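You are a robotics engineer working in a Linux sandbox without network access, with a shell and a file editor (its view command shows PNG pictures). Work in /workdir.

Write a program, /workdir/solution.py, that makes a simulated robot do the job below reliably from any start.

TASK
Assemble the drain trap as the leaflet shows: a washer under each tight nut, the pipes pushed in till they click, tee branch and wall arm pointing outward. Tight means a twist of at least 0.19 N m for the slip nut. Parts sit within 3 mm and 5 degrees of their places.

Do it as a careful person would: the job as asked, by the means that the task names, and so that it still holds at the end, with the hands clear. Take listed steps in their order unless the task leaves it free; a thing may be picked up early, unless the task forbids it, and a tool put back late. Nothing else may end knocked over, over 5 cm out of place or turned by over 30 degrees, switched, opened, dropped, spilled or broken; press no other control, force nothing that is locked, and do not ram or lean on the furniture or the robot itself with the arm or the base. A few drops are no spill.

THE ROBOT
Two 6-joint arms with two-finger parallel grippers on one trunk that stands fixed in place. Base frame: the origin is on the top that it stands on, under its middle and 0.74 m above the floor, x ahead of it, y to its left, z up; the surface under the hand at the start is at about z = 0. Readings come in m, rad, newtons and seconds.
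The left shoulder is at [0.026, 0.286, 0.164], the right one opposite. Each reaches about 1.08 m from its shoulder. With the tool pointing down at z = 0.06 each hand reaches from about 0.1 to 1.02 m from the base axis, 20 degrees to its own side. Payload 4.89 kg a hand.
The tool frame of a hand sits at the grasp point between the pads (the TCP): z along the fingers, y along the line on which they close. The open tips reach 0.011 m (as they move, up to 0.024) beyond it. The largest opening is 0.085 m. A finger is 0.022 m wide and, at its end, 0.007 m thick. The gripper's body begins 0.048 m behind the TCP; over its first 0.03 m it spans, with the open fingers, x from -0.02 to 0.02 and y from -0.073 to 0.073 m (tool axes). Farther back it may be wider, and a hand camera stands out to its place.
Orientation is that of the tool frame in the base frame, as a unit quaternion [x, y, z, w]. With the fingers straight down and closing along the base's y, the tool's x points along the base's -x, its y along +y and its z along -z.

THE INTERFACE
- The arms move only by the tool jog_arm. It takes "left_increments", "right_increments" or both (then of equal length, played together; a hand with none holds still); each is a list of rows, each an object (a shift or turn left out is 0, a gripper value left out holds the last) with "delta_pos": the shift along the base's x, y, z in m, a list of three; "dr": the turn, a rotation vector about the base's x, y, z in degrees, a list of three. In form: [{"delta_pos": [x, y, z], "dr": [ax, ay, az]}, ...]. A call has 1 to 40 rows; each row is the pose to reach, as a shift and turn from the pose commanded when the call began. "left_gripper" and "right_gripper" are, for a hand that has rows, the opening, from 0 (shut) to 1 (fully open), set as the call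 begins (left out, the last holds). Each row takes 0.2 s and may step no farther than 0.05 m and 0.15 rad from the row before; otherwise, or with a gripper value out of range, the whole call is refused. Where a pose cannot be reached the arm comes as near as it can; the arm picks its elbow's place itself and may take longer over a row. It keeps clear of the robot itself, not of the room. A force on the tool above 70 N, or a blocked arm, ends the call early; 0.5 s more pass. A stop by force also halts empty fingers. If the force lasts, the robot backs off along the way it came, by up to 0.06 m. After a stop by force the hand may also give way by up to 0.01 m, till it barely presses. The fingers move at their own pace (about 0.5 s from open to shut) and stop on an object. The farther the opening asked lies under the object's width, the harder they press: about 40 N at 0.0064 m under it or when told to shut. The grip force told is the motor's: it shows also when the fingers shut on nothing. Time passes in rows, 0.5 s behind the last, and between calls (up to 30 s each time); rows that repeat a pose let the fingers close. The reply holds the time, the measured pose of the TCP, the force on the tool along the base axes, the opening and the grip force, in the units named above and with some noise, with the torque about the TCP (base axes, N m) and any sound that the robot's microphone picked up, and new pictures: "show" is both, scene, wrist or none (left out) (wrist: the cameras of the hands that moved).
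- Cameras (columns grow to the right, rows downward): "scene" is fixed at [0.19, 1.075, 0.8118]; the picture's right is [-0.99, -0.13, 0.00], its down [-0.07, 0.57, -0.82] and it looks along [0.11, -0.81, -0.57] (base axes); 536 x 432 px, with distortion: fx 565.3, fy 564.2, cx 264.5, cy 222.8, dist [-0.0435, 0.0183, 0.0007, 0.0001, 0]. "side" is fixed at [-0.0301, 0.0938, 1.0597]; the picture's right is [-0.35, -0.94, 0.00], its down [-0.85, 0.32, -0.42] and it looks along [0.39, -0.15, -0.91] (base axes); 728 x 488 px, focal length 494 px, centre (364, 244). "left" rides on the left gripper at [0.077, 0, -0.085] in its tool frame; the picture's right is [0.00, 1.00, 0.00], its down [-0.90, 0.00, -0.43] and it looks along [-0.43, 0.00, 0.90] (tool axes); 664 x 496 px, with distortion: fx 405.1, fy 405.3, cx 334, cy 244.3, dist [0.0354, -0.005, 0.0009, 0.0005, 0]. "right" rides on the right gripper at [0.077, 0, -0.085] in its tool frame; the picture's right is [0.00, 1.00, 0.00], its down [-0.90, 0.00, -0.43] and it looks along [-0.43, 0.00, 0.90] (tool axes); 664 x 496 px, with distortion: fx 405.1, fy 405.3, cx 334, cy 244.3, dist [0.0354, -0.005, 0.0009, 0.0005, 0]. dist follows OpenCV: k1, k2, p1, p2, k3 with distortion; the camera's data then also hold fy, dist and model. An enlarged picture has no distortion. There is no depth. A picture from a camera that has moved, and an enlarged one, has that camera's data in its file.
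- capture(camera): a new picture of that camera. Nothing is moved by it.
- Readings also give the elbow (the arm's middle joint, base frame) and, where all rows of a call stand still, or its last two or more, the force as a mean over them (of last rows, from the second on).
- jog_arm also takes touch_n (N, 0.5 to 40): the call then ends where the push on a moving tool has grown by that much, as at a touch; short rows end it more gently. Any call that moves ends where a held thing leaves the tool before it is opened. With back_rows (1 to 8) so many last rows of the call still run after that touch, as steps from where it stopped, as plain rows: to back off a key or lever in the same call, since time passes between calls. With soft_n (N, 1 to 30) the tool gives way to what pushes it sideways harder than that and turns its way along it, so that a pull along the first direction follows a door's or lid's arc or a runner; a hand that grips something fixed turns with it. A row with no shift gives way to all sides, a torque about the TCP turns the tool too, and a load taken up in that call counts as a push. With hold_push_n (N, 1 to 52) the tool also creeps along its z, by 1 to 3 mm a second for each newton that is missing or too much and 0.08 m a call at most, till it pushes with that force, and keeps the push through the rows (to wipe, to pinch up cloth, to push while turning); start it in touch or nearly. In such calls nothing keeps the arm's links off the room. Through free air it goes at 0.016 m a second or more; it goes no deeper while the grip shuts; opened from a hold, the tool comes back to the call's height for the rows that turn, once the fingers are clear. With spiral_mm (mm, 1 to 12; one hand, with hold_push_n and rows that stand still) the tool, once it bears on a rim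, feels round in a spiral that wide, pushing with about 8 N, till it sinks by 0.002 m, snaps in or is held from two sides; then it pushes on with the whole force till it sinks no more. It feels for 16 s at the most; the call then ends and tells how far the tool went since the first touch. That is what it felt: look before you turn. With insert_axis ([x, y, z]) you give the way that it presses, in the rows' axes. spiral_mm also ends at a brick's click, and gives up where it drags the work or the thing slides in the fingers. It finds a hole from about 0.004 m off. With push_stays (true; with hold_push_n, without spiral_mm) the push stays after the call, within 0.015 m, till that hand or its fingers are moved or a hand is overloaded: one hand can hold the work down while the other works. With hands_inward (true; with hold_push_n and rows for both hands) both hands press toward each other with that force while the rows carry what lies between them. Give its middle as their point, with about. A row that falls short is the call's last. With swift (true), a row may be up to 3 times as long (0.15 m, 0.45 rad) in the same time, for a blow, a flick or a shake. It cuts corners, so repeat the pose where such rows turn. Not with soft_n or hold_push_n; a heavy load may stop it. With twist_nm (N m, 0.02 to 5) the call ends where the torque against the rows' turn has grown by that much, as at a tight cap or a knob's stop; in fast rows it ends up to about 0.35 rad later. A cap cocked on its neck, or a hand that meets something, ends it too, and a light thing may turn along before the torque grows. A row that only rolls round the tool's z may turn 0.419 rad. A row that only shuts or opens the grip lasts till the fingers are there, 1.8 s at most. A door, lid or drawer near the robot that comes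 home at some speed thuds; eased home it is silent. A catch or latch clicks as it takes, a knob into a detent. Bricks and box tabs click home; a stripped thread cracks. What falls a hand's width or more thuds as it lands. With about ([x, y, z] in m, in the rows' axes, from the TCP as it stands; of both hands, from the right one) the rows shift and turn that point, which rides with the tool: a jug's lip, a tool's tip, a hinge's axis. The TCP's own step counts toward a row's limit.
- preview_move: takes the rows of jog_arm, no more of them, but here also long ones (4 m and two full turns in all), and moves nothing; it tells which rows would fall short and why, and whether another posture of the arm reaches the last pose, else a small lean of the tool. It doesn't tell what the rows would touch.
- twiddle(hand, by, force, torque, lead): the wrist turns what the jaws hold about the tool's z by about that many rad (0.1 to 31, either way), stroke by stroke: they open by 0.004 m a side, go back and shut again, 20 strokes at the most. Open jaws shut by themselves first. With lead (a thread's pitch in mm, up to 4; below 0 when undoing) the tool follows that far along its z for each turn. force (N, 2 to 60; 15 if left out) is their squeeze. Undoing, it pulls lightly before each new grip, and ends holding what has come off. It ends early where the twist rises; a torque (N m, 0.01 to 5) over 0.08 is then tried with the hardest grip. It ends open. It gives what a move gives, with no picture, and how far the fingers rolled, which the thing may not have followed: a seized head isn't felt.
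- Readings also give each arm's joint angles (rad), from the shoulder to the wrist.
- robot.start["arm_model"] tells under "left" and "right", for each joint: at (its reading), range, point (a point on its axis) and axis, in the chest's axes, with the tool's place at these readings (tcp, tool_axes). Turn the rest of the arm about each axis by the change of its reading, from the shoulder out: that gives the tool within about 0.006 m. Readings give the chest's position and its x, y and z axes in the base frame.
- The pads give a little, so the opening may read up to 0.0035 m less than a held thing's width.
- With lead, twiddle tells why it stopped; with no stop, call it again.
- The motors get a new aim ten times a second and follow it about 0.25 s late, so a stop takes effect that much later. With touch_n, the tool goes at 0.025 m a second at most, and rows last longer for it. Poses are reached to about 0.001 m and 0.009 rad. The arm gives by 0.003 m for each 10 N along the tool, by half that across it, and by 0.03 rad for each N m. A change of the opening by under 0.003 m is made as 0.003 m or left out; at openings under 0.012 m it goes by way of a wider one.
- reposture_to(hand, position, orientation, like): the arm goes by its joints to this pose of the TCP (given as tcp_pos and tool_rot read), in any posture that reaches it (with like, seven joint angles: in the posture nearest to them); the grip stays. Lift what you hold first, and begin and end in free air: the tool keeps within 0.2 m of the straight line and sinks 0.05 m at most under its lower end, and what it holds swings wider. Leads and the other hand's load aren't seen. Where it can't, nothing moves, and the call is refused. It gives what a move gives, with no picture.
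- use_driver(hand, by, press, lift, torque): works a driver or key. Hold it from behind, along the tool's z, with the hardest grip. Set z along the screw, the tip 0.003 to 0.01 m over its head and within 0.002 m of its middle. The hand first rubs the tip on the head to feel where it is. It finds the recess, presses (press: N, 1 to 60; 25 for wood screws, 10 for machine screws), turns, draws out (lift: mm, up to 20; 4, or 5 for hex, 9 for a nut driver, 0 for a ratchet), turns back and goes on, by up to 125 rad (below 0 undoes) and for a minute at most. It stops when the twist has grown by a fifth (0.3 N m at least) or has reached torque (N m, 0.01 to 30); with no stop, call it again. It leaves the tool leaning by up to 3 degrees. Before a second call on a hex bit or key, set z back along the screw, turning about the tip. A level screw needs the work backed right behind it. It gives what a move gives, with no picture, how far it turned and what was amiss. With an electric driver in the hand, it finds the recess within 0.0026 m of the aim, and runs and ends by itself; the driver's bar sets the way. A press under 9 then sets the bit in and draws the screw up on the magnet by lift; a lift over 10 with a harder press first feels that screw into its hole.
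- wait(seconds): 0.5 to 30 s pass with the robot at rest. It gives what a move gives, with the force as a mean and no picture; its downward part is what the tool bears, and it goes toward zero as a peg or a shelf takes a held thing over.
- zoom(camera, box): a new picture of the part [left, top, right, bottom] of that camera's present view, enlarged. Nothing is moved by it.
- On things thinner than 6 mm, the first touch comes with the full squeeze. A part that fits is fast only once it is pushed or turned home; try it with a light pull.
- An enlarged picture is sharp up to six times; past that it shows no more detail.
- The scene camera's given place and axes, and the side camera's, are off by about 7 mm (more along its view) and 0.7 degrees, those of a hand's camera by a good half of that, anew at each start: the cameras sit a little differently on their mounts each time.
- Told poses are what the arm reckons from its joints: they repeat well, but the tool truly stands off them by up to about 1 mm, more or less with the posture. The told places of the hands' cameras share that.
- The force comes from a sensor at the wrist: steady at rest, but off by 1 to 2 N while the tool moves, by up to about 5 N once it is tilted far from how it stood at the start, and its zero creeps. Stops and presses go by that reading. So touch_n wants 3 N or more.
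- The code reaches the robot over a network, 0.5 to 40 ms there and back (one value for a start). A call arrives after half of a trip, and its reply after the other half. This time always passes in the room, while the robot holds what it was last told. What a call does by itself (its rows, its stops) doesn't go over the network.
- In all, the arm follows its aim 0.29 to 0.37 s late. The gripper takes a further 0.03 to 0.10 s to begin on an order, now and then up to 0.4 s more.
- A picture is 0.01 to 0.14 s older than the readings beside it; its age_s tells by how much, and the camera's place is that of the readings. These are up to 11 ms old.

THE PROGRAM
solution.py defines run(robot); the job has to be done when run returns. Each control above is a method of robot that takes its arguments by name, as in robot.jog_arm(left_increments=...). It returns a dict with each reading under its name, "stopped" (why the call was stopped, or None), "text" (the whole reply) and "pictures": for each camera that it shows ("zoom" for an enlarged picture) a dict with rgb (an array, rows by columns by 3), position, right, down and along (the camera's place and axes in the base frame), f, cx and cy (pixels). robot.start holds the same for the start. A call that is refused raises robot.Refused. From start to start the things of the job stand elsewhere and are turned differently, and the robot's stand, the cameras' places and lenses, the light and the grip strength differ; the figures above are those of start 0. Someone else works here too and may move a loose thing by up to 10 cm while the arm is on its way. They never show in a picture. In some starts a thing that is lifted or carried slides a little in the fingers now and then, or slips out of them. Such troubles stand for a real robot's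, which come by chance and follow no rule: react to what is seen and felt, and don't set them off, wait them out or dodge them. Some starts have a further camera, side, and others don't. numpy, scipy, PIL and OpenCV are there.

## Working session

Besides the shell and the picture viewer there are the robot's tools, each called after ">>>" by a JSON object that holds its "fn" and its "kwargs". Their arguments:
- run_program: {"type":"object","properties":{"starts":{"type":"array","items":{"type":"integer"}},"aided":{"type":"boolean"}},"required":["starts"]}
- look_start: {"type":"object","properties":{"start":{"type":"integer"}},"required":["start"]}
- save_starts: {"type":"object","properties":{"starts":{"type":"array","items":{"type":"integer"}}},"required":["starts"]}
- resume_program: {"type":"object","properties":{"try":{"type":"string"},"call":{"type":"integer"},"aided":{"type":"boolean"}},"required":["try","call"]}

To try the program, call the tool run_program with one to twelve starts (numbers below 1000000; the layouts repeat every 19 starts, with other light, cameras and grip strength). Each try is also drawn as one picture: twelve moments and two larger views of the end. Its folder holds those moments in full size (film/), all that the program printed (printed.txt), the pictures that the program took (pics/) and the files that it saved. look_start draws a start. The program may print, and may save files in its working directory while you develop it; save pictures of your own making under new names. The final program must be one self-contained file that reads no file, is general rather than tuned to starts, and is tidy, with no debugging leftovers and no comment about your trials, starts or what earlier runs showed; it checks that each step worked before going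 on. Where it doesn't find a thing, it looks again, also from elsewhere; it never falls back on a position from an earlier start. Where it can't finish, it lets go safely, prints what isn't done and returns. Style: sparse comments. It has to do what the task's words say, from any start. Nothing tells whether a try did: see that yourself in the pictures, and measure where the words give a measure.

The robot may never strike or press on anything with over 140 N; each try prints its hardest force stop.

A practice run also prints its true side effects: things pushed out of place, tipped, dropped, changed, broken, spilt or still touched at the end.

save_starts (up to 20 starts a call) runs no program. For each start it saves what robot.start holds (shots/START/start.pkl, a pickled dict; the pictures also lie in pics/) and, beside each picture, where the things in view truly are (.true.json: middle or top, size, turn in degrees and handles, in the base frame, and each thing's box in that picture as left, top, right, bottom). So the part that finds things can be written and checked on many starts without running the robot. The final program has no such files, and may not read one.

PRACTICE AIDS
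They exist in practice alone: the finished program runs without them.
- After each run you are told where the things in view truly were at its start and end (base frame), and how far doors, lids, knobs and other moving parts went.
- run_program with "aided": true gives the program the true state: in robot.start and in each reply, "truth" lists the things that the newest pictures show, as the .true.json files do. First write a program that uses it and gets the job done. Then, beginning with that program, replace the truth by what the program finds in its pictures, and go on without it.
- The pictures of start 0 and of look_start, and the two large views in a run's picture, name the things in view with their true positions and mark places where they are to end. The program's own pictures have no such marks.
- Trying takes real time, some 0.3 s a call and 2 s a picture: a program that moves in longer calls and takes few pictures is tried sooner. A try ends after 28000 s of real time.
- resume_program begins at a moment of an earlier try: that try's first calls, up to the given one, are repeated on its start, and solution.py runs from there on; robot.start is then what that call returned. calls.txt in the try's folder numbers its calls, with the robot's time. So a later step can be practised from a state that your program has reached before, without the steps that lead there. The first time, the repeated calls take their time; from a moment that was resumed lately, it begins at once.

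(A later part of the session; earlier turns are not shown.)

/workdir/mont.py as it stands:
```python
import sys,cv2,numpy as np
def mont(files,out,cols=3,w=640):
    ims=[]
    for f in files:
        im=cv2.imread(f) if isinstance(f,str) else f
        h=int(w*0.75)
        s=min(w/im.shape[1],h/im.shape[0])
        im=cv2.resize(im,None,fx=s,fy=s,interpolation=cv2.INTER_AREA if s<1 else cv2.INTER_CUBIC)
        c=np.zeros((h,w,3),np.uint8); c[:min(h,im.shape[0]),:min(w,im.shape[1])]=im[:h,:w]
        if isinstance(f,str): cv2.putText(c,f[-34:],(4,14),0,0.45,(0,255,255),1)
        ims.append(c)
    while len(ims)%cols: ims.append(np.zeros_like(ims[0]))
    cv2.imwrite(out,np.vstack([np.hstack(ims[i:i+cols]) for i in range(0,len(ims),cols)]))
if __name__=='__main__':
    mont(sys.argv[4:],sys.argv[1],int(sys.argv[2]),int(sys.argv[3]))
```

```bash
cd /workdir && cat src/e_find.py src/f_scene.py
```

```text
class Plan:
    """A picture redrawn as seen from above, true to scale at height z."""

    def __init__(self, pic, z, cell=1.0 * MM, margin=0.0):
        self.cell = cell
        xs, ys = np.arange(BENCH_X[0] - margin, BENCH_X[1] + margin, cell), np.arange(*BENCH_Y, cell)
        self.places = np.stack([*np.meshgrid(xs, ys, indexing='ij'), np.full((len(xs), len(ys)), z)], -1)
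        uv = np.array([pic.project(row) for row in self.places], np.float32)
        self.seen = pic.inside(uv)
        image = channels(pic)
        if cell * pic.scale(pic.p + (pic.p[2] - z) * pic.R[:, 2]) > 1.5:
            image = cv2.GaussianBlur(image, (0, 0), 0.5 * cell * pic.f[0] / (pic.p[2] - z))
        self.image = sample(image, uv)

    def peaks(self, score, floor, count, apart):
        score, found = np.where(self.seen, score, -1.0), []
        while len(found) < count and score.max() > floor:
            i, j = np.unravel_index(score.argmax(), score.shape)
            found.append((float(score[i, j]), self.places[i, j], (i, j)))
            k = int(apart / self.cell)
            score[max(i - k, 0):i + k + 1, max(j - k, 0):j + k + 1] = -1.0
        return found

    def offsets(self, reach):
        k = int(reach / self.cell)
        return np.mgrid[-k:k + 1, -k:k + 1] * self.cell

    def mean_over(self, image, weights):
        return cv2.filter2D(image.astype(np.float32), -1, weights.astype(np.float32), borderType=cv2.BORDER_CONSTANT)

    def grain(self, weights=(1, 1, 1)):
        return grain(self.image * weights) * self.seen

    def agreement(self, across, pattern):
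        return self.mean_over(across.real, pattern.real) + self.mean_over(across.imag, pattern.imag)

    def rings(self, radii):
        """How well edges run round each place at these radii."""
        x, y = self.offsets(max(radii) + 3 * MM)
        band = sum(np.exp(-0.5 * ((np.hypot(x, y) - r) / (0.8 * MM)) ** 2) for r in radii)
        return self.agreement(self.grain(), band / band.sum() * np.exp(2j * np.arctan2(y, x)))

    def oblongs(self, image, length, width, margin, least=False):
        """For each place, the best contrast of an oblong there with its two flanks, and that oblong's heading."""
        x, y = self.offsets(np.hypot(length, width) / 2 + 1.5 * margin)
        scores, yaws = [], np.arange(0, 180, 5.0)
        for yaw in yaws:
            c, s = heading(yaw)[:2]
            u, v = np.abs(x * c + y * s) - length / 2, y * c - x * s
            if least:
                bands = [(u < 0) & (np.abs(sign * v - width / 2 - d * margin / 2) < margin / 2)
                         for sign in (1, -1) for d in (-1, 1)]
                a, b, c, d = (self.mean_over(image, band / band.sum()) for band in bands)
                scores.append(np.minimum(a - b, c - d))
            else:
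                edge = np.maximum(u, np.abs(v) - width / 2)
                inner, outer = (edge < 0) & (edge > -margin), (edge > 0) & (edge < margin)
                scores.append(self.mean_over(image, inner / inner.sum() - outer / outer.sum()))
        return np.max(scores, 0), yaws[np.argmax(scores, 0)]


def tint(pic):
    """The colour of grey things in this picture."""
    image = channels(pic)[::4, ::4].reshape(-1, 3)
    return np.median(image[image[:, 0] > np.median(image[:, 0])], 0)


def guess_board(pic):
    plan = Plan(pic, BOARD_TOP, 3 * MM)
    wood = np.clip((plan.image - tint(pic)) @ WARMER / 0.3, 0, 1) * plan.seen
    score, yaw = plan.oblongs(wood, 0.19, 0.15, 0.015)
    return [Thing(BOARD, vec(*p[:2], TRAP_TOP), rz(yaw[at])) for _, p, at in plan.peaks(score, 0.3, 2, 0.1)]


def guess_parts(pic, kind):
    z = TRAY_FLOOR + kind.length
    if kind is WALL_ARM:
        plan = Plan(pic, z, 2 * MM)
        score, yaw = plan.oblongs(plan.image @ vec(1, 1, 0), 0.12, 0.038, 0.01, least=True)
        return [(p - 0.06 * heading(a), a) for _, p, at in plan.peaks(score, 0.1, 2, 0.04)
                for a in (yaw[at], yaw[at] + 180)]
    plan = Plan(pic, z)
    if kind is WASHER:
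        r = np.hypot(*plan.offsets(0.032))
        ring, beside = np.abs(r - 0.021) < 0.0025, np.abs(np.abs(r - 0.021) - 0.008) < 0.002
        found = plan.peaks(plan.mean_over(plan.image[..., 1], ring / ring.sum() - beside / beside.sum()), 0.12, 5, 0.03)
    else:
        radii = {NUT: (0.02, 0.0278), TEE: (0.0195, 0.025), TAILPIECE: (0.017, 0.0225)}[kind]
        found = plan.peaks(plan.rings(radii), 0.33, 6, 0.02)
    return [(p, 0.0) for _, p, _ in found]


def best_heading(pic, thing):
    def score(yaw):
        return Sight(pic, Thing(thing.shape, thing.p, rz(yaw))).scores(np.zeros((1, 3)), 1.5 * MM)[0]
    return max(np.arange(0, 360, 6.0), key=score)


def rough_parts(pic, kind):
    """Things in the picture that may be parts of this kind."""
    for p, yaw in guess_parts(pic, kind):
        part = Thing(kind.shape, p, rz(yaw))
        if kind is WALL_ARM:
            part = locate([pic], part, span=(30, 6, 0), turn=(0, 0, 4), axes=part.R)
        part = locate([pic], part, span=(5, 5, 3), turn=(0, 0, 4 * (kind is WALL_ARM)))
        if kind is TEE and part.share > 0.25:
            part = locate([pic], Thing(kind.shape, part.p, rz(best_heading(pic, part))), span=(2, 2, 2), turn=(0, 0, 6))
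        if part.share > 0.28:
            yield part


def novelties(pic, before, kind, known):
    """Places where something of this kind's colour shows that is neither in an earlier picture nor a known thing."""
    plan, earlier = (Plan(view, 0.02, 2.5 * MM, 0.1) for view in (pic, before))
    change, colour = plan.image - earlier.image, plan.image - tint(pic)
    counts = pic.shows(plan.places) & before.shows(plan.places)
    if not counts.any():
        return []
    change -= np.median(change[counts], 0)
    if kind is WASHER:
        change = np.clip(np.minimum(change[..., 1], colour[..., 1]) / 0.25 - 0.5, 0, 1)
        change *= colour[..., 1] > colour[..., 2]
    else:
        change = np.clip(norm(change, axis=-1) / 0.1 - 0.3, 0, 1) * (norm(colour[..., 1:], axis=-1) < 0.17)
        change *= colour[..., 0] > -0.45 if kind.is_pipe else np.abs(colour[..., 0] + 0.55) < 0.7
    for middle in (middle for thing in known if kind is not WASHER for middle in thing.slices()[0]):
        counts &= ~in_line(pic.p, middle, plan.places, 0.032)
    score = gaussian_filter(change * counts, max(0.4 * kind.fallen.size, 0.019) / plan.cell)
    score *= score >= cv2.dilate(score, np.ones((5, 5)))
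    return [p for _, p, _ in plan.peaks(score, 0.012 if kind is WASHER else 0.12, 4, kind.fallen.size)]


def lying_at(kind, eye, place, columns):
    """A fallen part that shows at this place on the bench: lying there or, if it is a ring, on something before it."""
    def at(z):
        return place + np.multiply.outer((z - place[2]) / (eye[2] - place[2]), eye - place)

    floors = [2 * TRAY_FLOOR]
    for top in sorted(columns[norm(at(columns[:, 3])[:, :2] - columns[:, :2], axis=1) < columns[:, 2] + 0.01, 3]):
        floors += [top] * int(top > floors[-1] + 0.025 and not kind.is_pipe)
    part = Thing(kind.fallen, np.zeros(3), ry(90) @ rz(90) if kind.is_pipe else np.eye(3))
    return [Thing(kind.fallen, at(floor + part.middle[2] - part.bottom) - part.middle, part.R) for floor in floors]


def rivals(pic, part, reach):
    """The ways in which a part may lie that is seen within reach of there."""
    if part.kind.is_pipe and part.shape is not part.kind.fallen:
        return [part.turned(part.R @ rz(yaw) @ ry(tilt)) for yaw in (-8, 0, 8) for tilt in (0, 6)]
    axes, step = frame_of(pic.p - part.middle), part.shape.size / 12 / MM
    guesses = sweep(pic, Thing(part.kind.fallen, part.p, part.R), reach)
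    return [locate([pic], guess, (), (step, step, 30), (10, 10, 8), axes) for guess in guesses]


def tilts(ring):
    """The ring turned every way about its middle."""
    return [ring.turned(rz(yaw) @ ry(tilt)) for tilt in range(0, 181 if ring.kind is NUT else 91, 15)
            for yaw in np.linspace(0, 360, int(27 * np.sin(np.radians(tilt))) + 1, endpoint=False)]


def roughness(pic, points, part):
    """How much the picture shows, other than the part, at these points."""
    points = points[pic.shows(points) & ~part.hides(pic.p, points)]
    if len(points) < 20:
        return 0.1
    steps = np.array([(1, 0, 0), (-1, 0, 0), (0, 1, 0), (0, -1, 0)]) * MM
    a, b, c, d = sample(channels(pic), pic.project(points + steps[:, None]))
    return float(np.mean(np.clip(norm(np.hstack([a - b, c - d]), axis=1) / 0.15 - 0.3, 0, 1)))


def in_line(eye, a, b, within=0.025):
    """Whether b lies before or behind a as seen from the eye."""
    return norm(np.cross(a - eye, b - eye), axis=-1) < within * norm(b - eye, axis=-1)


HAND_BODY = [(0, 0, -90, 38), (0, 0, -125, 42), (0, 0, -160, 45), (0, 0, -200, 45), (0, 0, -242, 55),
             (77, 0, -97, 28), (50, 0, -118, 25)]


def hand_balls(opening):
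    """The hand as balls (x, y, z, radius) in the tool frame."""
    tip, y = tip_reach(opening) / MM, opening / 2 / MM
    balls = list(HAND_BODY)
    for s in (1, -1):
        balls += [(x, s * (y + 4), tip - z, 4.5) for x in (-7, 0, 7) for z in (4.5, 13)]
        balls += [(0, s * (y + 11), tip - 29, 12), (0, s * (y + 15), tip - 55, 16), (0, s * (46 + 0.24 * y), -66, 19)]
    return np.array(balls) * MM


def fingertips(pose, opening):
    return pose.world([(0, sign * (opening / 2 + 4 * MM), tip_reach(opening)) for sign in (1, -1)])


def base_gap(pose):
    """How much room the hand has to spare beside the other arm's base."""
    balls = np.array([(0, 0, -20, 149), (0, 0, -100, 142), (0, 0, -180, 145), (0, 0, -242, 118),
                      (77, 0, -111, 101), (0, 70, -50, 120), (0, -70, -50, 120)]) * MM
    d = pose.world(balls[:, :3]) - OTHER_BASE
    return np.min(np.hypot(np.hypot(d[:, 0], d[:, 1]), np.maximum(d[:, 2], 0)) - balls[:, 3])


def clutter_height(x):
    """Beyond the work, the bench holds other people's things."""
    return np.clip((x - 0.37) * 1.6, 0, 0.28)


class Scene:
    """What stands on the bench and what the hand holds, and the ways that keep the hand clear of it."""

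    def __init__(self, arm):
        self.arm = arm
        self.trap = None
        self.loose, self.fitted, self.homes = [], [], []
        self.held = None
        self.balked = []

    def assembly(self):
        return [part.on(self.trap) for part in self.fitted]

    def listed(self, kind):
        return [part for part in self.loose + self.assembly() if part.kind is kind]

    @contextmanager
    def supposing(self, part):
        """The scene as it would be with an empty hand and this part in it."""
        held, self.held = self.held, None
        self.loose.append(part)
        try:
            yield
        finally:
            self.loose.remove(part)
            self.held = held

    def part_at(self, seat, kind):
        end = seat.p + kind.rest * UP
        return next((part for part in self.fitted if part.kind is kind and norm(part.p - end) < 0.02), None)

    def columns(self, but=None):
        """Everything in the way as upright columns (x, y, radius, top, bottom), except for what stands at one place."""
        if not self.trap:
            return np.zeros((1, 5))
        low = np.array([(x, 0, 0.037, 0.062, 0) for x in (-0.025, 0, 0.025)]
                       + [(x, y, 0.028, BOARD_TOP, 0) for x in np.linspace(-0.07, 0.07, 5) for y in (-0.05, 0, 0.05)])
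        low[:, :2] = self.trap.p[:2] + low[:, :2] @ self.trap.R[:2, :2].T
        groups = [(p, [(*p[:2], 0.026, TRAP_TOP, 0)]) for p in self.trap.world([[-0.046, 0, 0], [0.046, 0, 0]])]
        for home in self.homes:
            cup = (*home.p[:2], 0.024, HOLDER_TOP, 0)
            wedge = (*home.world([0.108, 0, 0])[:2], 0.02, home.p[2] - 0.015, 0)
            if home.kind.is_pipe and not (self.held and but is not None and flat(home.p - but) < 0.012):
                low = np.vstack([low, cup, wedge] if home.kind is WALL_ARM else [low, cup])
        for part in self.loose + self.assembly():
            middles, radii, rises = part.slices()
            bottoms = (middles[:, 2] - rises) * (part.kind.slices[:, 0] > 0)
            groups.append((part.p, np.column_stack([middles[:, :2], radii, middles[:, 2] + rises, bottoms])))
        return np.vstack([low] + [rows for p, rows in groups if but is None or flat(p - but) > 0.012])

    def bodies(self, pose, opening):
        """The hand and its load as rounded discs: middles, radii of the discs, roundings."""
        balls = hand_balls(opening)
        rows = np.column_stack([pose.world(balls[:, :3]), np.zeros(len(balls)), balls[:, 3]])
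        if self.held:
            middles, radii, rises = self.held.on(pose).slices()
            rows = np.vstack([rows, np.column_stack([middles, radii - rises, rises])])
        return rows[:, :3], rows[:, 3], rows[:, 4]

    def cost(self, pose, opening, columns, room=12 * MM, under=False):
        """How awkward a pose is among these columns, or also under them; infinite if it is out of reach or touches."""
        posture = Posture(self.arm, pose)
        wrist, end, elbow, roll, stretch = posture.wrist, posture.end, posture.elbow, posture.roll, posture.stretch
        if abs(roll) > MAX_ROLL or not 0.15 < stretch < 0.805:
            return np.inf
        p, disc, round_ = self.bodies(pose, opening)
        p = np.vstack([posture.forearm(), p])
        disc, round_ = np.append(np.zeros(9), disc), np.append(np.full(9, 0.06), round_)
        columns = np.vstack([columns, MAST])
        beside = norm(p[:, None, :2] - columns[:, :2], axis=2) - columns[:, 2] - disc[:, None]
        above = np.maximum(p[:, 2:] - columns[:, 3], under * (columns[:, 4] - p[:, 2:]))
        gap = (np.hypot(np.maximum(beside, 0), np.maximum(above, 0)) - round_[:, None]).min()
        gap = min(gap, np.min((p[:, 2] - round_)[:9 + len(HAND_BODY)]) - TRAY_RIM)
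        if gap < 1.5 * MM:
            return np.inf
        clutter = np.max(clutter_height(p[:, 0] + disc + 0.7 * round_) - (p[:, 2] - round_))
        shelf = max(min(joint[0] + 0.06 - SHELF_X, joint[2] + 0.06 - SHELF_Z) for joint in (wrist, end, elbow))
        excess = np.array([(room - gap) / (0.4 * room), clutter / 0.015, shelf / 0.01, (0.005 - base_gap(pose)) / 0.003,
                           (abs(roll) - 130) / 30, (0.18 - stretch) / 0.02, (stretch - 0.76) / 0.02])
        ends = np.vstack([wrist, fingertips(pose, opening)])
        balked = sum(12 * np.exp(-np.sum((ends - at) ** 2, 1).min() / 0.017 ** 2) for at in self.balked)
        return np.sum(np.maximum(excess, 0) ** 2) + balked + self.crowding(pose)

    def crowding(self, pose):
        """How awkwardly near the held part comes to the arm's own shoulder, which the robot does not see to."""
        if not self.held:
            return 0.0
        middles, radii, _ = self.held.on(pose).slices()
        gap = np.min(norm(middles - Posture(self.arm, pose).upper_arm()[:, None], axis=2) - radii) - 0.07
        return max((0.02 - gap) / 0.005, 0) ** 2

    def safe_height(self, pose, opening, margin=0.022):
        p, disc, round_ = self.bodies(pose, opening)
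        columns = self.columns()
        near = norm(p[:, None, :2] - columns[:, :2], axis=2) < columns[:, 2] + (disc + round_ + margin)[:, None]
        floor = np.maximum(np.max(near * columns[:, 3], 1), TRAP_TOP) + margin
        floor = np.maximum(floor, clutter_height(p[:, 0] + disc + round_))
        return pose.p[2] + np.max(floor - (p[:, 2] - round_))

    def lifted(self, pose):
        return pose.at(max(pose.p[2], self.safe_height(pose, self.arm.width)))

    def climb(self):
        """Lifts the hand over everything, on a slant where the robot's own body is in the way."""
        arm, start, columns = self.arm, self.arm.aim, self.columns()

        def awkwardness(top):
            costs = [min(self.cost(start.toward(top, t), arm.width, columns), 500) for t in np.linspace(0.1, 1, 8)]
            return np.mean(costs) + 20 * flat(top.p - start.p) + start.turn_to(top)

        top = self.lifted(start)
        if any(self.crowding(start.toward(top, t)) for t in np.linspace(0, 1, 6)) or not arm.can(top):
            tops = [self.lifted(Pose(start.p + out * heading(yaw), start.yaw, share * start.lean))
                    for out in (0.03, 0.08, 0.15) for yaw in range(-90, 91, 30) for share in (1, 0.5)]
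            top = next((top for top in sorted(tops, key=awkwardness) if arm.can(top)), top)
        arm.go(top, step=0.02)

    def routes(self, goal):
        """Ways up, across and down to the goal, the best first."""
        start, ways = self.arm.aim, []
        ts = np.linspace(0, 1, int(np.clip(max(flat(goal.p - start.p) / 0.03, start.turn_to(goal) / 0.25) + 2, 2, 24)))
        for bow in (0.0, 0.07, 0.13):
            way = [start.toward(goal, t).moved(vec(bow * np.sin(np.pi * t), 0, 0)) for t in ts]
            z = np.array([self.lifted(pose).p[2] for pose in way])
            z = np.maximum.reduce([z, np.append(z[1:], 0), np.append(0, z[:-1])])
            z = np.minimum(np.maximum.accumulate(z), np.maximum.accumulate(z[::-1])[::-1])
            ways.append([pose.at(height) for pose, height in zip(way, z)] + [goal])
        return sorted(ways, key=lambda way: int(max(map(self.crowding, way))))

    def reach(self, options, opening=None):
        """Of the (cost, poses) options, takes the best whose poses can all be reached, and goes to its first pose."""
        options = [option for option in options if option[0] < np.inf]
        costs = np.array([option[0] for option in options])
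        wrists = np.array([Posture(self.arm, option[1][-1]).wrist for option in options])
        for _ in range(min(len(options), 30)):
            i = int(costs.argmin())
            poses = options[i][1]
            for way in self.routes(poses[0]):
                if self.arm.can(*way, *poses[1:]):
                    self.arm.go(*way, opening=opening)
                    return options[i]
            note('  no', show(poses[-1]), 'cost %.1f' % costs[i], self.arm.why[:150].replace('\n', ' '))  #DEV
            costs += 2 * np.exp(-np.sum((wrists - wrists[i]) ** 2, 1) / 0.03 ** 2)
            costs[i] = np.inf
        raise Trouble('the place is out of reach')

    def look(self, target, distance, pitch=25, yaws=None, spread=0.3):
        """Brings the hand's camera to bear on the target, from the first of the yaws if it can."""
        arm, columns, options = self.arm, self.columns(), []
        yaws = arm.aim.yaw + np.array([0, -30, 30, -60, 60, -100, 100, -140, 140, -180, 180]) if yaws is None else yaws
        for i, yaw in enumerate(yaws):
            for change in (0, -10, 10, -25):
                poses = [looking_at(target, yaw, distance + more, pitch + change) for more in np.arange(0, 0.25, 0.02)]
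                for pose in [pose for pose in poses if self.safe_height(pose, arm.width) <= pose.p[2]][:1]:
                    cost = spread * i + abs(change) / 10 + norm(pose.p - poses[0].p) / 0.06
                    options.append((cost + self.cost(pose, arm.width, columns), [pose]))
        options = [option for option in options if option[0] < 25]
        if options or distance > 0.35:
            self.reach(options)
        else:
            self.look(target, distance + 0.08, pitch, yaws, spread)
```

```bash
cd /workdir && ls runs/057_start216/pics | head -80; sed -n 1,60p runs/057_start216/calls.txt | cut -c1-160
```

```text
000_left.json
000_left.png
000_right.json
000_right.png
000_scene.json
000_scene.png
000_side.json
000_side.png
007_left.json
007_left.png
011_zoom.json
011_zoom.png
014_zoom.json
014_zoom.png
018_zoom.json
018_zoom.png
021_zoom.json
021_zoom.png
025_zoom.json
025_zoom.png
028_zoom.json
028_zoom.png
032_zoom.json
032_zoom.png
036_left.json
036_left.png
037_zoom.json
037_zoom.png
038_zoom.json
038_zoom.png
039_zoom.json
039_zoom.png
040_zoom.json
040_zoom.png
041_zoom.json
041_zoom.png
042_zoom.json
042_zoom.png
043_zoom.json
043_zoom.png
044_zoom.json
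044_zoom.png
045_zoom.json
045_zoom.png
047_zoom.json
047_zoom.png
048_zoom.json
048_zoom.png
051_left.json
051_left.png
052_zoom.json
052_zoom.png
053_zoom.json
053_zoom.png
054_zoom.json
054_zoom.png
055_zoom.json
055_zoom.png
057_zoom.json
057_zoom.png
061_left.json
061_left.png
062_zoom.json
062_zoom.png
063_zoom.json
063_zoom.png
064_zoom.json
064_zoom.png
065_zoom.json
065_zoom.png
067_zoom.json
067_zoom.png
068_zoom.json
068_zoom.png
069_zoom.json
069_zoom.png
070_zoom.json
070_zoom.png
071_zoom.json
071_zoom.png
1 2.5 s jog_arm
2 4.6 s jog_arm
3 11.9 s jog_arm
4 11.9 s preview_move
5 16.0 s jog_arm
6 16.0 s capture
7 16.3 s preview_move
8 18.5 s jog_arm
9 18.6 s zoom
10 18.9 s preview_move
11 23.1 s jog_arm
12 23.1 s zoom
13 23.4 s preview_move
14 28.5 s jog_arm
15 28.5 s zoom
16 28.8 s preview_move
17 32.7 s jog_arm
18 32.7 s zoom
19 33.0 s preview_move
20 36.1 s jog_arm
21 36.1 s zoom
22 36.4 s preview_move
23 40.3 s jog_arm
24 40.3 s zoom
25 40.8 s preview_move
26 43.5 s jog_arm
27 43.5 s zoom
28 43.6 s preview_move
29 49.6 s jog_arm
30 49.6 s capture
31 49.8 s zoom
32 49.9 s zoom
33 50.1 s zoom
34 50.5 s zoom
35 50.7 s zoom
36 50.9 s zoom
37 51.1 s zoom
38 53.9 s zoom
39 56.0 s zoom
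40 56.2 s zoom
41 56.4 s zoom
42 56.6 s preview_move
43 59.9 s jog_arm
44 59.9 s capture
45 60.5 s zoom
46 60.7 s zoom
47 60.9 s zoom
48 61.1 s zoom
49 65.8 s zoom
50 66.2 s preview_move
51 69.5 s jog_arm
52 69.5 s capture
53 70.1 s zoom
54 70.3 s zoom
55 70.5 s zoom
56 72.1 s zoom
57 72.3 s zoom
58 72.5 s zoom
59 74.8 s zoom
60 75.0 s zoom
```

```bash
cd /workdir && ls runs/057_start216/pics/*_left.png | head -8 && python3 mont.py /tmp/m.png 3 600 $(ls runs/057_start216/pics/*_left.png | sed -n 3,8p)
```

```text
runs/057_start216/pics/000_left.png
runs/057_start216/pics/007_left.png
runs/057_start216/pics/036_left.png
runs/057_start216/pics/051_left.png
runs/057_start216/pics/061_left.png
runs/057_start216/pics/076_left.png
runs/057_start216/pics/087_left.png
runs/057_start216/pics/095_left.png
```

View /tmp/m.png

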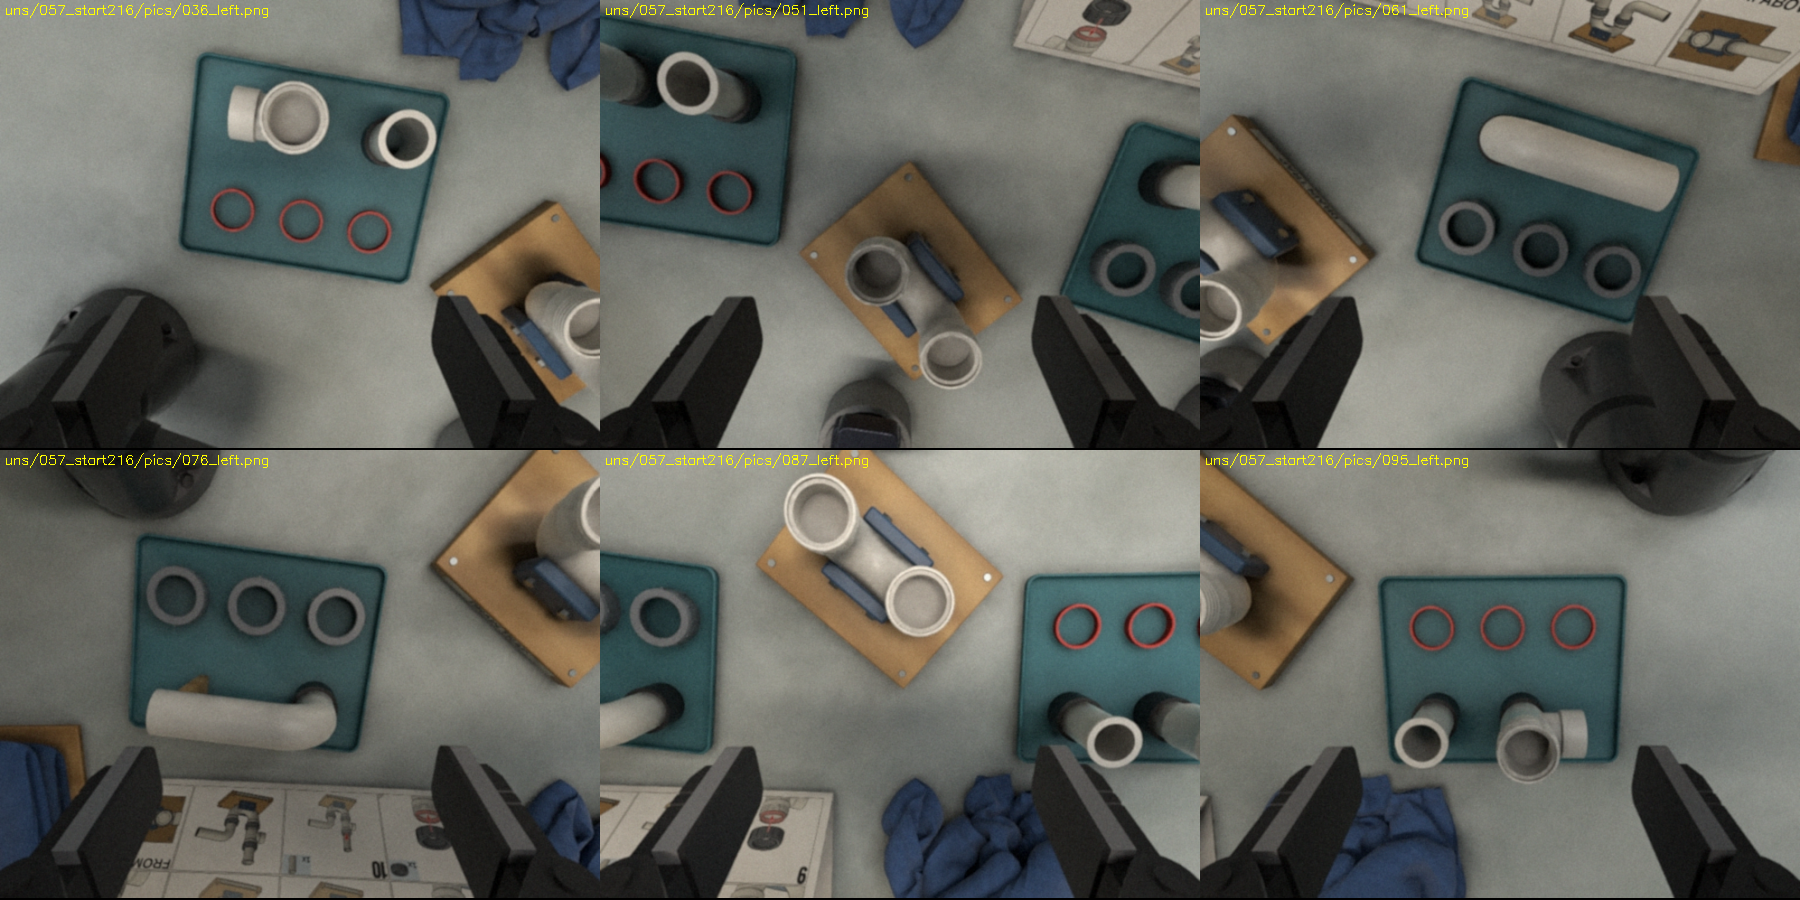

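```bash
cd /workdir && cat src/c_fit.py
```

```text
def sample(image, uv):
    uv = np.asarray(uv, np.float32)
    rows = uv.reshape(-1, uv.shape[-2], 2)
    out = cv2.remap(image, rows[..., 0].copy(), rows[..., 1].copy(), cv2.INTER_LINEAR, borderMode=cv2.BORDER_REPLICATE)
    return out.reshape(uv.shape[:-1] + image.shape[2:])


def channels(pic):
    """Logarithm of brightness, redness and yellowness; shade changes only the first."""
    if pic.channels is None:
        rgb = cv2.GaussianBlur(pic.rgb.astype(np.float32), (0, 0), 1.0)
        r, g, b = (np.log(rgb[..., i] + 12.0) for i in range(3))
        pic.channels = np.dstack([np.log(rgb.mean(2) + 12.0), r - g, g - b])
    return pic.channels


def grain(image):
    """The direction across the edge at each place, as a complex number of twice its angle."""
    gx, gy = (cv2.Sobel(image.astype(np.float32), cv2.CV_32F, *d) / 8 for d in ((0, 1), (1, 0)))
    return np.sum((gx + 1j * gy) ** 2, -1) / (np.sum(gx * gx + gy * gy, -1) + 0.02 ** 2)


def strength(change, polarity):
    """How well a change of the channels fits an edge; a polarity of zeros takes any change."""
    polarity = polarity.reshape(polarity.shape[:1] + (1,) * (change.ndim - 2) + (3,))
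    return np.where(polarity.any(-1), np.sum(change * polarity, -1), norm(change, axis=-1) - 0.01)


def frame_of(axis):
    axis = unit(np.asarray(axis, float))
    side = unit(np.cross([0.0, 1.0, 0.0] if abs(axis[1]) < 0.9 else [1.0, 0.0, 0.0], axis))
    return np.stack([side, np.cross(axis, side), axis], 1)


ANY, LIGHTER, REDDER, WARMER = np.zeros(3), vec(1, 0, 0), vec(0, 1, 0), vec(0, 0.7, 0.7)


class Shape:
    """Edges and bulk of a thing in its own frame, given in mm. A polarity is the change of colour going outward."""

    def __init__(self):
        self.blocks, self.tubes = [], []

    def add(self, points, tangents, out, radius, polarity, outline=0):
        n = len(points)
        self.blocks.append((points * MM, tangents, out, np.full(n, radius * MM), np.tile(polarity, (n, 1)),
                            np.full(n, outline)))
        columns = map(np.concatenate, zip(*self.blocks))
        self.points, self.tangents, self.out, self.radius, self.polarity, self.outline = columns
        self.middle = (self.points.min(0) + self.points.max(0)) / 2
        self.size = float(norm(self.points - self.middle, axis=1).max())
        return self

    def rim(self, radius, height, polarity=ANY, outline=0, origin=(0, 0, 0), axis=UP, n=60):
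        """With outline +1 or -1, only the arc counts whose outward side faces toward or away from the camera."""
        F = frame_of(axis)
        a = (np.arange(n)[:, None] + 0.5) * 2 * np.pi / n
        out = np.cos(a) * F[:, 0] + np.sin(a) * F[:, 1]
        return self.add(origin + height * F[:, 2] + radius * out, np.cross(F[:, 2], out), out, 0, polarity, outline)

    def flanks(self, line, radius):
        """The two outlines of a pipe that runs along the line."""
        tangents = np.gradient(line, axis=0)
        tangents /= norm(tangents, axis=1, keepdims=True)
        for sign in (1, -1):
            self.add(line, sign * tangents, tangents, radius, ANY)
        return self

    def line(self, start, end, out, polarity, outline, n=16):
        points = np.linspace(start, end, 2 * n + 1)[1::2]
        along = unit(np.subtract(end, start))
        return self.add(points, np.tile(along, (n, 1)), np.tile(out, (n, 1)), 0, polarity, outline)

    def bulk(self, inner, outer, start, end):
        start, end = np.array(start) * MM, np.array(end) * MM
        self.tubes.append((start, unit(end - start), norm(end - start), inner * MM, outer * MM))
        return self

    def pipe(self, radius, start, end, n=16):
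        return self.flanks(np.linspace(start, end, 2 * n + 1)[1::2], radius).bulk(0, radius, start, end)


class Thing:
    fast = False

    def __init__(self, shape, p, R=np.eye(3)):
        self.shape, self.p, self.R = shape, np.array(p, float), R

    @property
    def kind(self):
        return self.shape.kind

    @property
    def axis(self):
        return self.R[:, 2]

    @property
    def yaw(self):
        return bearing(self.R[:, 0])

    @property
    def tilt(self):
        return float(np.degrees(np.arccos(np.clip(self.R[2, 2], -1, 1))))

    @property
    def middle(self):
        return self.world(self.shape.middle)

    @property
    def bottom(self):
        middles, _, rises = self.slices()
        return float(np.min(middles[:, 2] - rises))

    def turned(self, R):
        return Thing(self.shape, self.middle - R @ self.shape.middle, R)

    def righted(self):
        """A washer is the same either way up."""
        return self.turned(self.R @ ry(180)) if self.kind is WASHER and self.tilt > 90 else self

    def slices(self):
        """Middles, radii and upward reach of the discs along a part's axis and of the balls along its branch."""
        x, z, r = self.kind.slices.T
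        return self.world(np.column_stack([x, 0 * x, z])), r, r * np.where(x > 0, 1, flat(self.axis))

    def world(self, local):
        return self.p + np.asarray(local) @ self.R.T

    def local(self, world):
        return (np.asarray(world) - self.p) @ self.R

    def on(self, frame):
        return Thing(self.shape, frame.world(self.p), frame.R @ self.R)

    def within(self, frame):
        return Thing(self.shape, frame.local(self.p), frame.R.T @ self.R)

    def changed(self, x):
        return Thing(self.shape, self.p + x[:3], rot(x[3:]) @ self.R)

    def edges(self, eye):
        s = self.shape
        points, tangents, out = self.world(s.points), s.tangents @ self.R.T, s.out @ self.R.T
        round_ = s.radius > 0
        if round_.any():
            t, r = tangents[round_], s.radius[round_, None]
            to = eye - points[round_]
            to -= t * np.sum(to * t, 1, keepdims=True)
            far = np.maximum(norm(to, axis=1, keepdims=True), 1.01 * r)
            out[round_] = to * r / far ** 2 + np.cross(t, to / far) * np.sqrt(1 - (r / far) ** 2)
            points[round_] += r * out[round_]
        return points, tangents, out

    def distances(self, points):
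        local, gaps = self.local(points), []
        for start, axis, length, _, outer in self.shape.tubes:
            h = (local - start) @ axis
            r = norm(local - start - h[..., None] * axis, axis=-1)
            gaps.append(np.hypot(np.maximum(r - outer, 0), h - np.clip(h, 0, length)))
        return np.min(gaps, 0)

    def hides(self, eye, points):
        to = (eye - points) / norm(eye - points, axis=1, keepdims=True)
        nearest = np.sum((self.middle - points) * to, 1, keepdims=True)
        passing = nearest + 1.05 * self.shape.size * np.linspace(-1, 1, 60)
        steps = np.hstack([np.tile(np.arange(1.2, 12, 1.2) * MM, (len(points), 1)), np.maximum(passing, 1.2 * MM)])
        local = self.local(points[:, None] + steps[..., None] * to[:, None])
        hidden = np.zeros(len(points), bool)
        for start, axis, length, inner, outer in self.shape.tubes:
            h = (local - start) @ axis
            r2 = np.sum((local - start) ** 2, -1) - h * h
            in_wall = (r2 >= inner * (inner + 0.8 * MM)) & (r2 < (outer - 0.4 * MM) ** 2)
            hidden |= (in_wall & (h > 0) & (h < length)).any(1)
        return hidden


class Fingers:
    def __init__(self, pose, width):
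        self.pose, self.width = pose, width

    def hides(self, eye, points):
        eye, points = self.pose.local(eye), self.pose.local(points)
        way = np.where(np.abs(points - eye) < 1e-9, 1e-9, points - eye)
        tip, y = tip_reach(self.width) + 1.5 * MM, self.width / 2 - 1.5 * MM
        hidden = np.zeros(points.shape[:-1], bool)
        for low, high in (((-0.0125, y, -0.06), (0.0125, y + 0.011, tip)),
                          ((-0.0125, y, -0.06), (0.0125, y + 0.022, tip - 0.018)),
                          ((-0.02, y - 0.005, -0.08), (0.02, y + 0.036, tip - 0.045))):
            for side in ([1, 1, 1], [1, -1, 1]):
                a, b = (np.multiply(low, side) - eye) / way, (np.multiply(high, side) - eye) / way
                enter, leave = np.minimum(a, b).max(-1), np.maximum(a, b).min(-1)
                hidden |= (enter < leave) & (enter < 1)
        return hidden


class Sight:
    """The edges of a thing as one picture shows them."""

    def __init__(self, pic, thing, others=()):
        self.pic = pic
        points, tangents, out = thing.edges(pic.p)
        use = (thing.shape.outline * np.sum((pic.p - points) * out, 1) >= 0) | ((pic.p - points) @ thing.axis < 0)
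        for body in (thing, *others):
            use &= ~body.hides(pic.p, points)
        self.due = int(use.sum())
        self.use = use & pic.shows(points, 4)
        self.points, self.polarity = points[self.use], thing.shape.polarity[self.use]
        self.uv = pic.project(self.points)
        self.along = pic.project(self.points + 1e-4 * tangents[self.use]) - self.uv
        self.along /= norm(self.along, axis=1, keepdims=True) + 1e-12
        normal = self.along[:, ::-1] * [1, -1]
        outward = pic.project(self.points + 1e-4 * out[self.use]) - self.uv
        self.normal = normal * np.sign(np.sum(normal * outward, 1))[:, None]
        self.scale = pic.scale(thing.p)

    def scores(self, shifts, blur):
        """How well the edges match under each of the small shifts (m)."""
        if not len(self.uv):
            return np.zeros(len(shifts))
        image = channels(self.pic)
        gap = max(1.0, blur * self.scale)
        if gap > 1.5:
            image = cv2.GaussianBlur(image, (0, 0), 0.7 * gap)
        J = np.stack([self.pic.project(self.points + d) - self.uv for d in np.eye(3) * MM], 1) / MM
        uv = self.uv[:, None] + np.einsum('sk,nkj->nsj', shifts, J)
        change = sample(image, uv + gap * self.normal[:, None]) - sample(image, uv - gap * self.normal[:, None])
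        value = strength(change, self.polarity)
        return np.mean(np.sign(value) * np.sqrt(np.minimum(np.abs(value), 0.2)) * self.pic.inside(uv), 0)

    def match(self, reach):
        """Finds, for each point, the best edge in the picture within reach (m)."""
        self.found, self.weight = self.uv, np.zeros(len(self.uv))
        if not len(self.uv):
            return self
        span = max(2.0, reach * self.scale)
        s = np.arange(-np.ceil(span) - 1.5, np.ceil(span) + 1.6, 0.5)
        lines = self.uv[:, None] + s[None, :, None] * self.normal[:, None]
        image = channels(self.pic)
        profile = np.mean([sample(image, lines + t * self.along[:, None]) for t in (-3, -1.5, 0, 1.5, 3)], 0)
        slope = strength(profile[:, 4:] - profile[:, :-4], self.polarity)
        s = s[2:-2]
        peak = (slope[:, 1:-1] >= slope[:, :-2]) & (slope[:, 1:-1] > slope[:, 2:])
        merit = np.where(peak, np.sqrt(np.clip(slope[:, 1:-1], 0, 0.25)), 0) * np.exp(-0.5 * (s[1:-1] / span) ** 2)
        i, k = np.arange(len(merit)), merit.argmax(1) + 1
        a, b, c = slope[i, k - 1], slope[i, k], slope[i, k + 1]
        offset = s[k] + 0.25 * (a - c) / np.minimum(a - 2 * b + c, -1e-9)
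        self.found = self.uv + np.clip(offset, -span, span)[:, None] * self.normal
        self.weight = np.clip((b - 0.012) / 0.06, 0, 1) * (merit.max(1) > 0)
        return self

    def misses(self, thing):
        uv = self.pic.project(thing.edges(self.pic.p)[0][self.use])
        return np.sum((uv - self.found) * self.normal, 1) / self.scale


class Fit:
    """Fits the n numbers of model(x), which yields (picture, thing, things in the way), to the edges in the pictures.
    The numbers are scaled so that 1 is a likely size."""

    def __init__(self, model, n, reaches=(1.2, 0.8, 0.5, 0.4, 0.4), x=None):
        x = np.zeros(n) if x is None else np.array(x, float)
        for reach in np.array(reaches) * MM:
            sights = [Sight(*seen).match(reach) for seen in model(x)]
            weight = np.concatenate([s.weight for s in sights])

            def misses(v):
                return np.concatenate([s.misses(seen[1]) for s, seen in zip(sights, model(v))])

            r0 = misses(x)
            J = np.stack([(misses(x + d) - r0) / 1e-3 for d in np.eye(n) * 1e-3], 1)
            step = np.zeros(n)
            for soft in max(reach, 1.5 / min(s.scale for s in sights)) * np.array([1, 0.5, 0.3, 0.25, 0.25]):
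                w = weight / (1 + ((r0 + J @ step) / soft) ** 2) ** 2 / (0.5 * MM) ** 2
                step = -np.linalg.solve(J.T @ (w[:, None] * J) + np.eye(n), J.T @ (w * r0) + x)
            x = x + step
        limit = np.concatenate([np.full(len(s.uv), max(0.25 * MM, 0.7 / s.scale)) for s in sights])
        good = (weight > 0.1) & (np.abs(misses(x)) < limit)
        due = max(len(weight), 0.6 * sum(s.due for s in sights), 1)
        self.x, self.share, self.in_view = x, good.sum() / due, len(weight) / due


def clearest(things):
    return max(things, key=lambda thing: thing.share)


def lattice(span, steps):
    grid = [np.arange(-(r // d), r // d + 1) * d for r, d in zip(span, steps)]
    return np.stack(np.meshgrid(*grid), -1).reshape(-1, 3)


def locate(pics, thing, others=(), span=(6, 6, 0), turn=(0, 0, 0), axes=np.eye(3)):
    """The thing as found within span (mm) and turn (degrees) of the guess, with the share of its edges seen."""
    span = np.array(span, float) * MM
    spread = np.concatenate([np.maximum(span, 0.02 * MM), np.radians(np.maximum(turn, 0.01))])
    start = thing
    for reach in (span, np.minimum(span, span.max() / 6)):
        step = max(reach.max() / 9, 0.25 * MM)
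        shifts = lattice(reach, (step, step, max(2 * step, reach[2] / 2.01))) @ axes.T
        best = sum(Sight(pic, start, others).scores(shifts, 0.6 * step) for pic in pics).argmax()
        start = Thing(thing.shape, start.p + shifts[best], thing.R)

    def placed(x):
        return thing.changed(((x * spread).reshape(2, 3) @ axes.T).ravel())

    first = np.concatenate([(start.p - thing.p) @ axes, np.zeros(3)]) / spread
    wide = (4.0, 2.0) if max(turn) > 2 and thing.shape.size > 0.032 else ()
    fit = Fit(lambda x: [(pic, placed(x), others) for pic in pics], 6, wide + (1.2, 0.8, 0.5, 0.4, 0.4), first)
    found = placed(fit.x)
    found.share, found.in_view, found.pics = fit.share, fit.in_view, pics
    return found


def sweep(pic, guess, reach):
    """The poses, out of all that a part may have that rests about there, whose outlines fit the picture best."""
    shape, middle = guess.shape, guess.middle
    F, far, cell = frame_of(pic.p - middle), norm(pic.p - middle), shape.size / 32
    k = int(reach / cell)
    places = middle + np.moveaxis(np.mgrid[-k - 40:k + 41, -k - 40:k + 41], 0, -1) * cell @ F[:, :2].T
    image = sample(cv2.GaussianBlur(channels(pic), (0, 0), 0.4 * cell * pic.scale(middle)), pic.project(places))
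    across = grain(image) * pic.shows(places)
    maps = np.array([gaussian_filter((across * np.exp(-2j * np.pi * d / 16)).real, 1.0) for d in range(16)], np.float32)
    windows = sliding_window_view(maps, (2 * k + 1, 2 * k + 1), (1, 2))
    spins, found = np.array([rz(spin) for spin in range(0, 360, 6)]), []
    for tilt in range(0, 181, 15):
        for roll in np.linspace(0, 360, int(24 * np.sin(np.radians(tilt))) * shape.kind.keyed + 1, endpoint=False):
            thing = Thing(shape, -shape.middle).turned(ry(tilt) @ rz(roll))
            points, tangents, _ = thing.edges(far * UP)
            use = np.flatnonzero(~thing.hides(far * UP, points))[::2]
            nearer = (guess.bottom - middle[2] - np.min(F[2] @ spins @ points.T, 1)) / F[2, 2]
            points, tangents = (np.moveaxis(spins @ v[use].T, 1, 0) for v in (points, tangents))
            cells = points[:2] * far / (far - points[2] - nearer[:, None]) / cell
            i, j = np.clip(np.round(cells).astype(int) + 40, 0, 80)
            d = np.round(np.arctan2(tangents[1], tangents[0]) * 16 / np.pi + 8).astype(int) % 16
            weight = np.hypot(*tangents[:2, 0]).astype(np.float32)
            scores = np.array([np.einsum('pij,p->ij', windows[at], weight) for at in zip(d, i, j)])
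            scores /= weight.sum() + 10
            best = scores.max((1, 2))
            for s in best.argmax(), np.argmax(best - (np.abs(wrap(6 * (np.arange(60) - best.argmax()))) < 80)):
                peak = np.array(np.unravel_index(scores[s].argmax(), scores.shape[1:]))
                shift = (peak - k) * cell * (1 - nearer[s] / far)
                found.append((scores[s].max(), thing.on(Thing(None, middle + F @ [*shift, nearer[s]], F @ spins[s]))))
    return [thing for _, thing in sorted(found, key=lambda pair: -pair[0])[:14 if shape.kind.keyed else 9]]


def likeliest(pics, guesses, span, axes):
    """The best of these guesses at how a thing lies, each sought within span (mm)."""
    shifts = lattice(span, (1.5, 1.5, 6 / len(pics))) @ axes.T * MM
    scores = np.array([sum(Sight(pic, guess).scores(shifts, MM) for pic in pics) for guess in guesses])
    best = [Thing(guesses[i].shape, guesses[i].p + shifts[scores[i].argmax()], guesses[i].R)
            for i in np.argsort(-scores.max(1))[:5]]
    return clearest(locate(pics, guess, span=(2, 2, 6), turn=(8, 8, 8), axes=axes) for guess in best)
```

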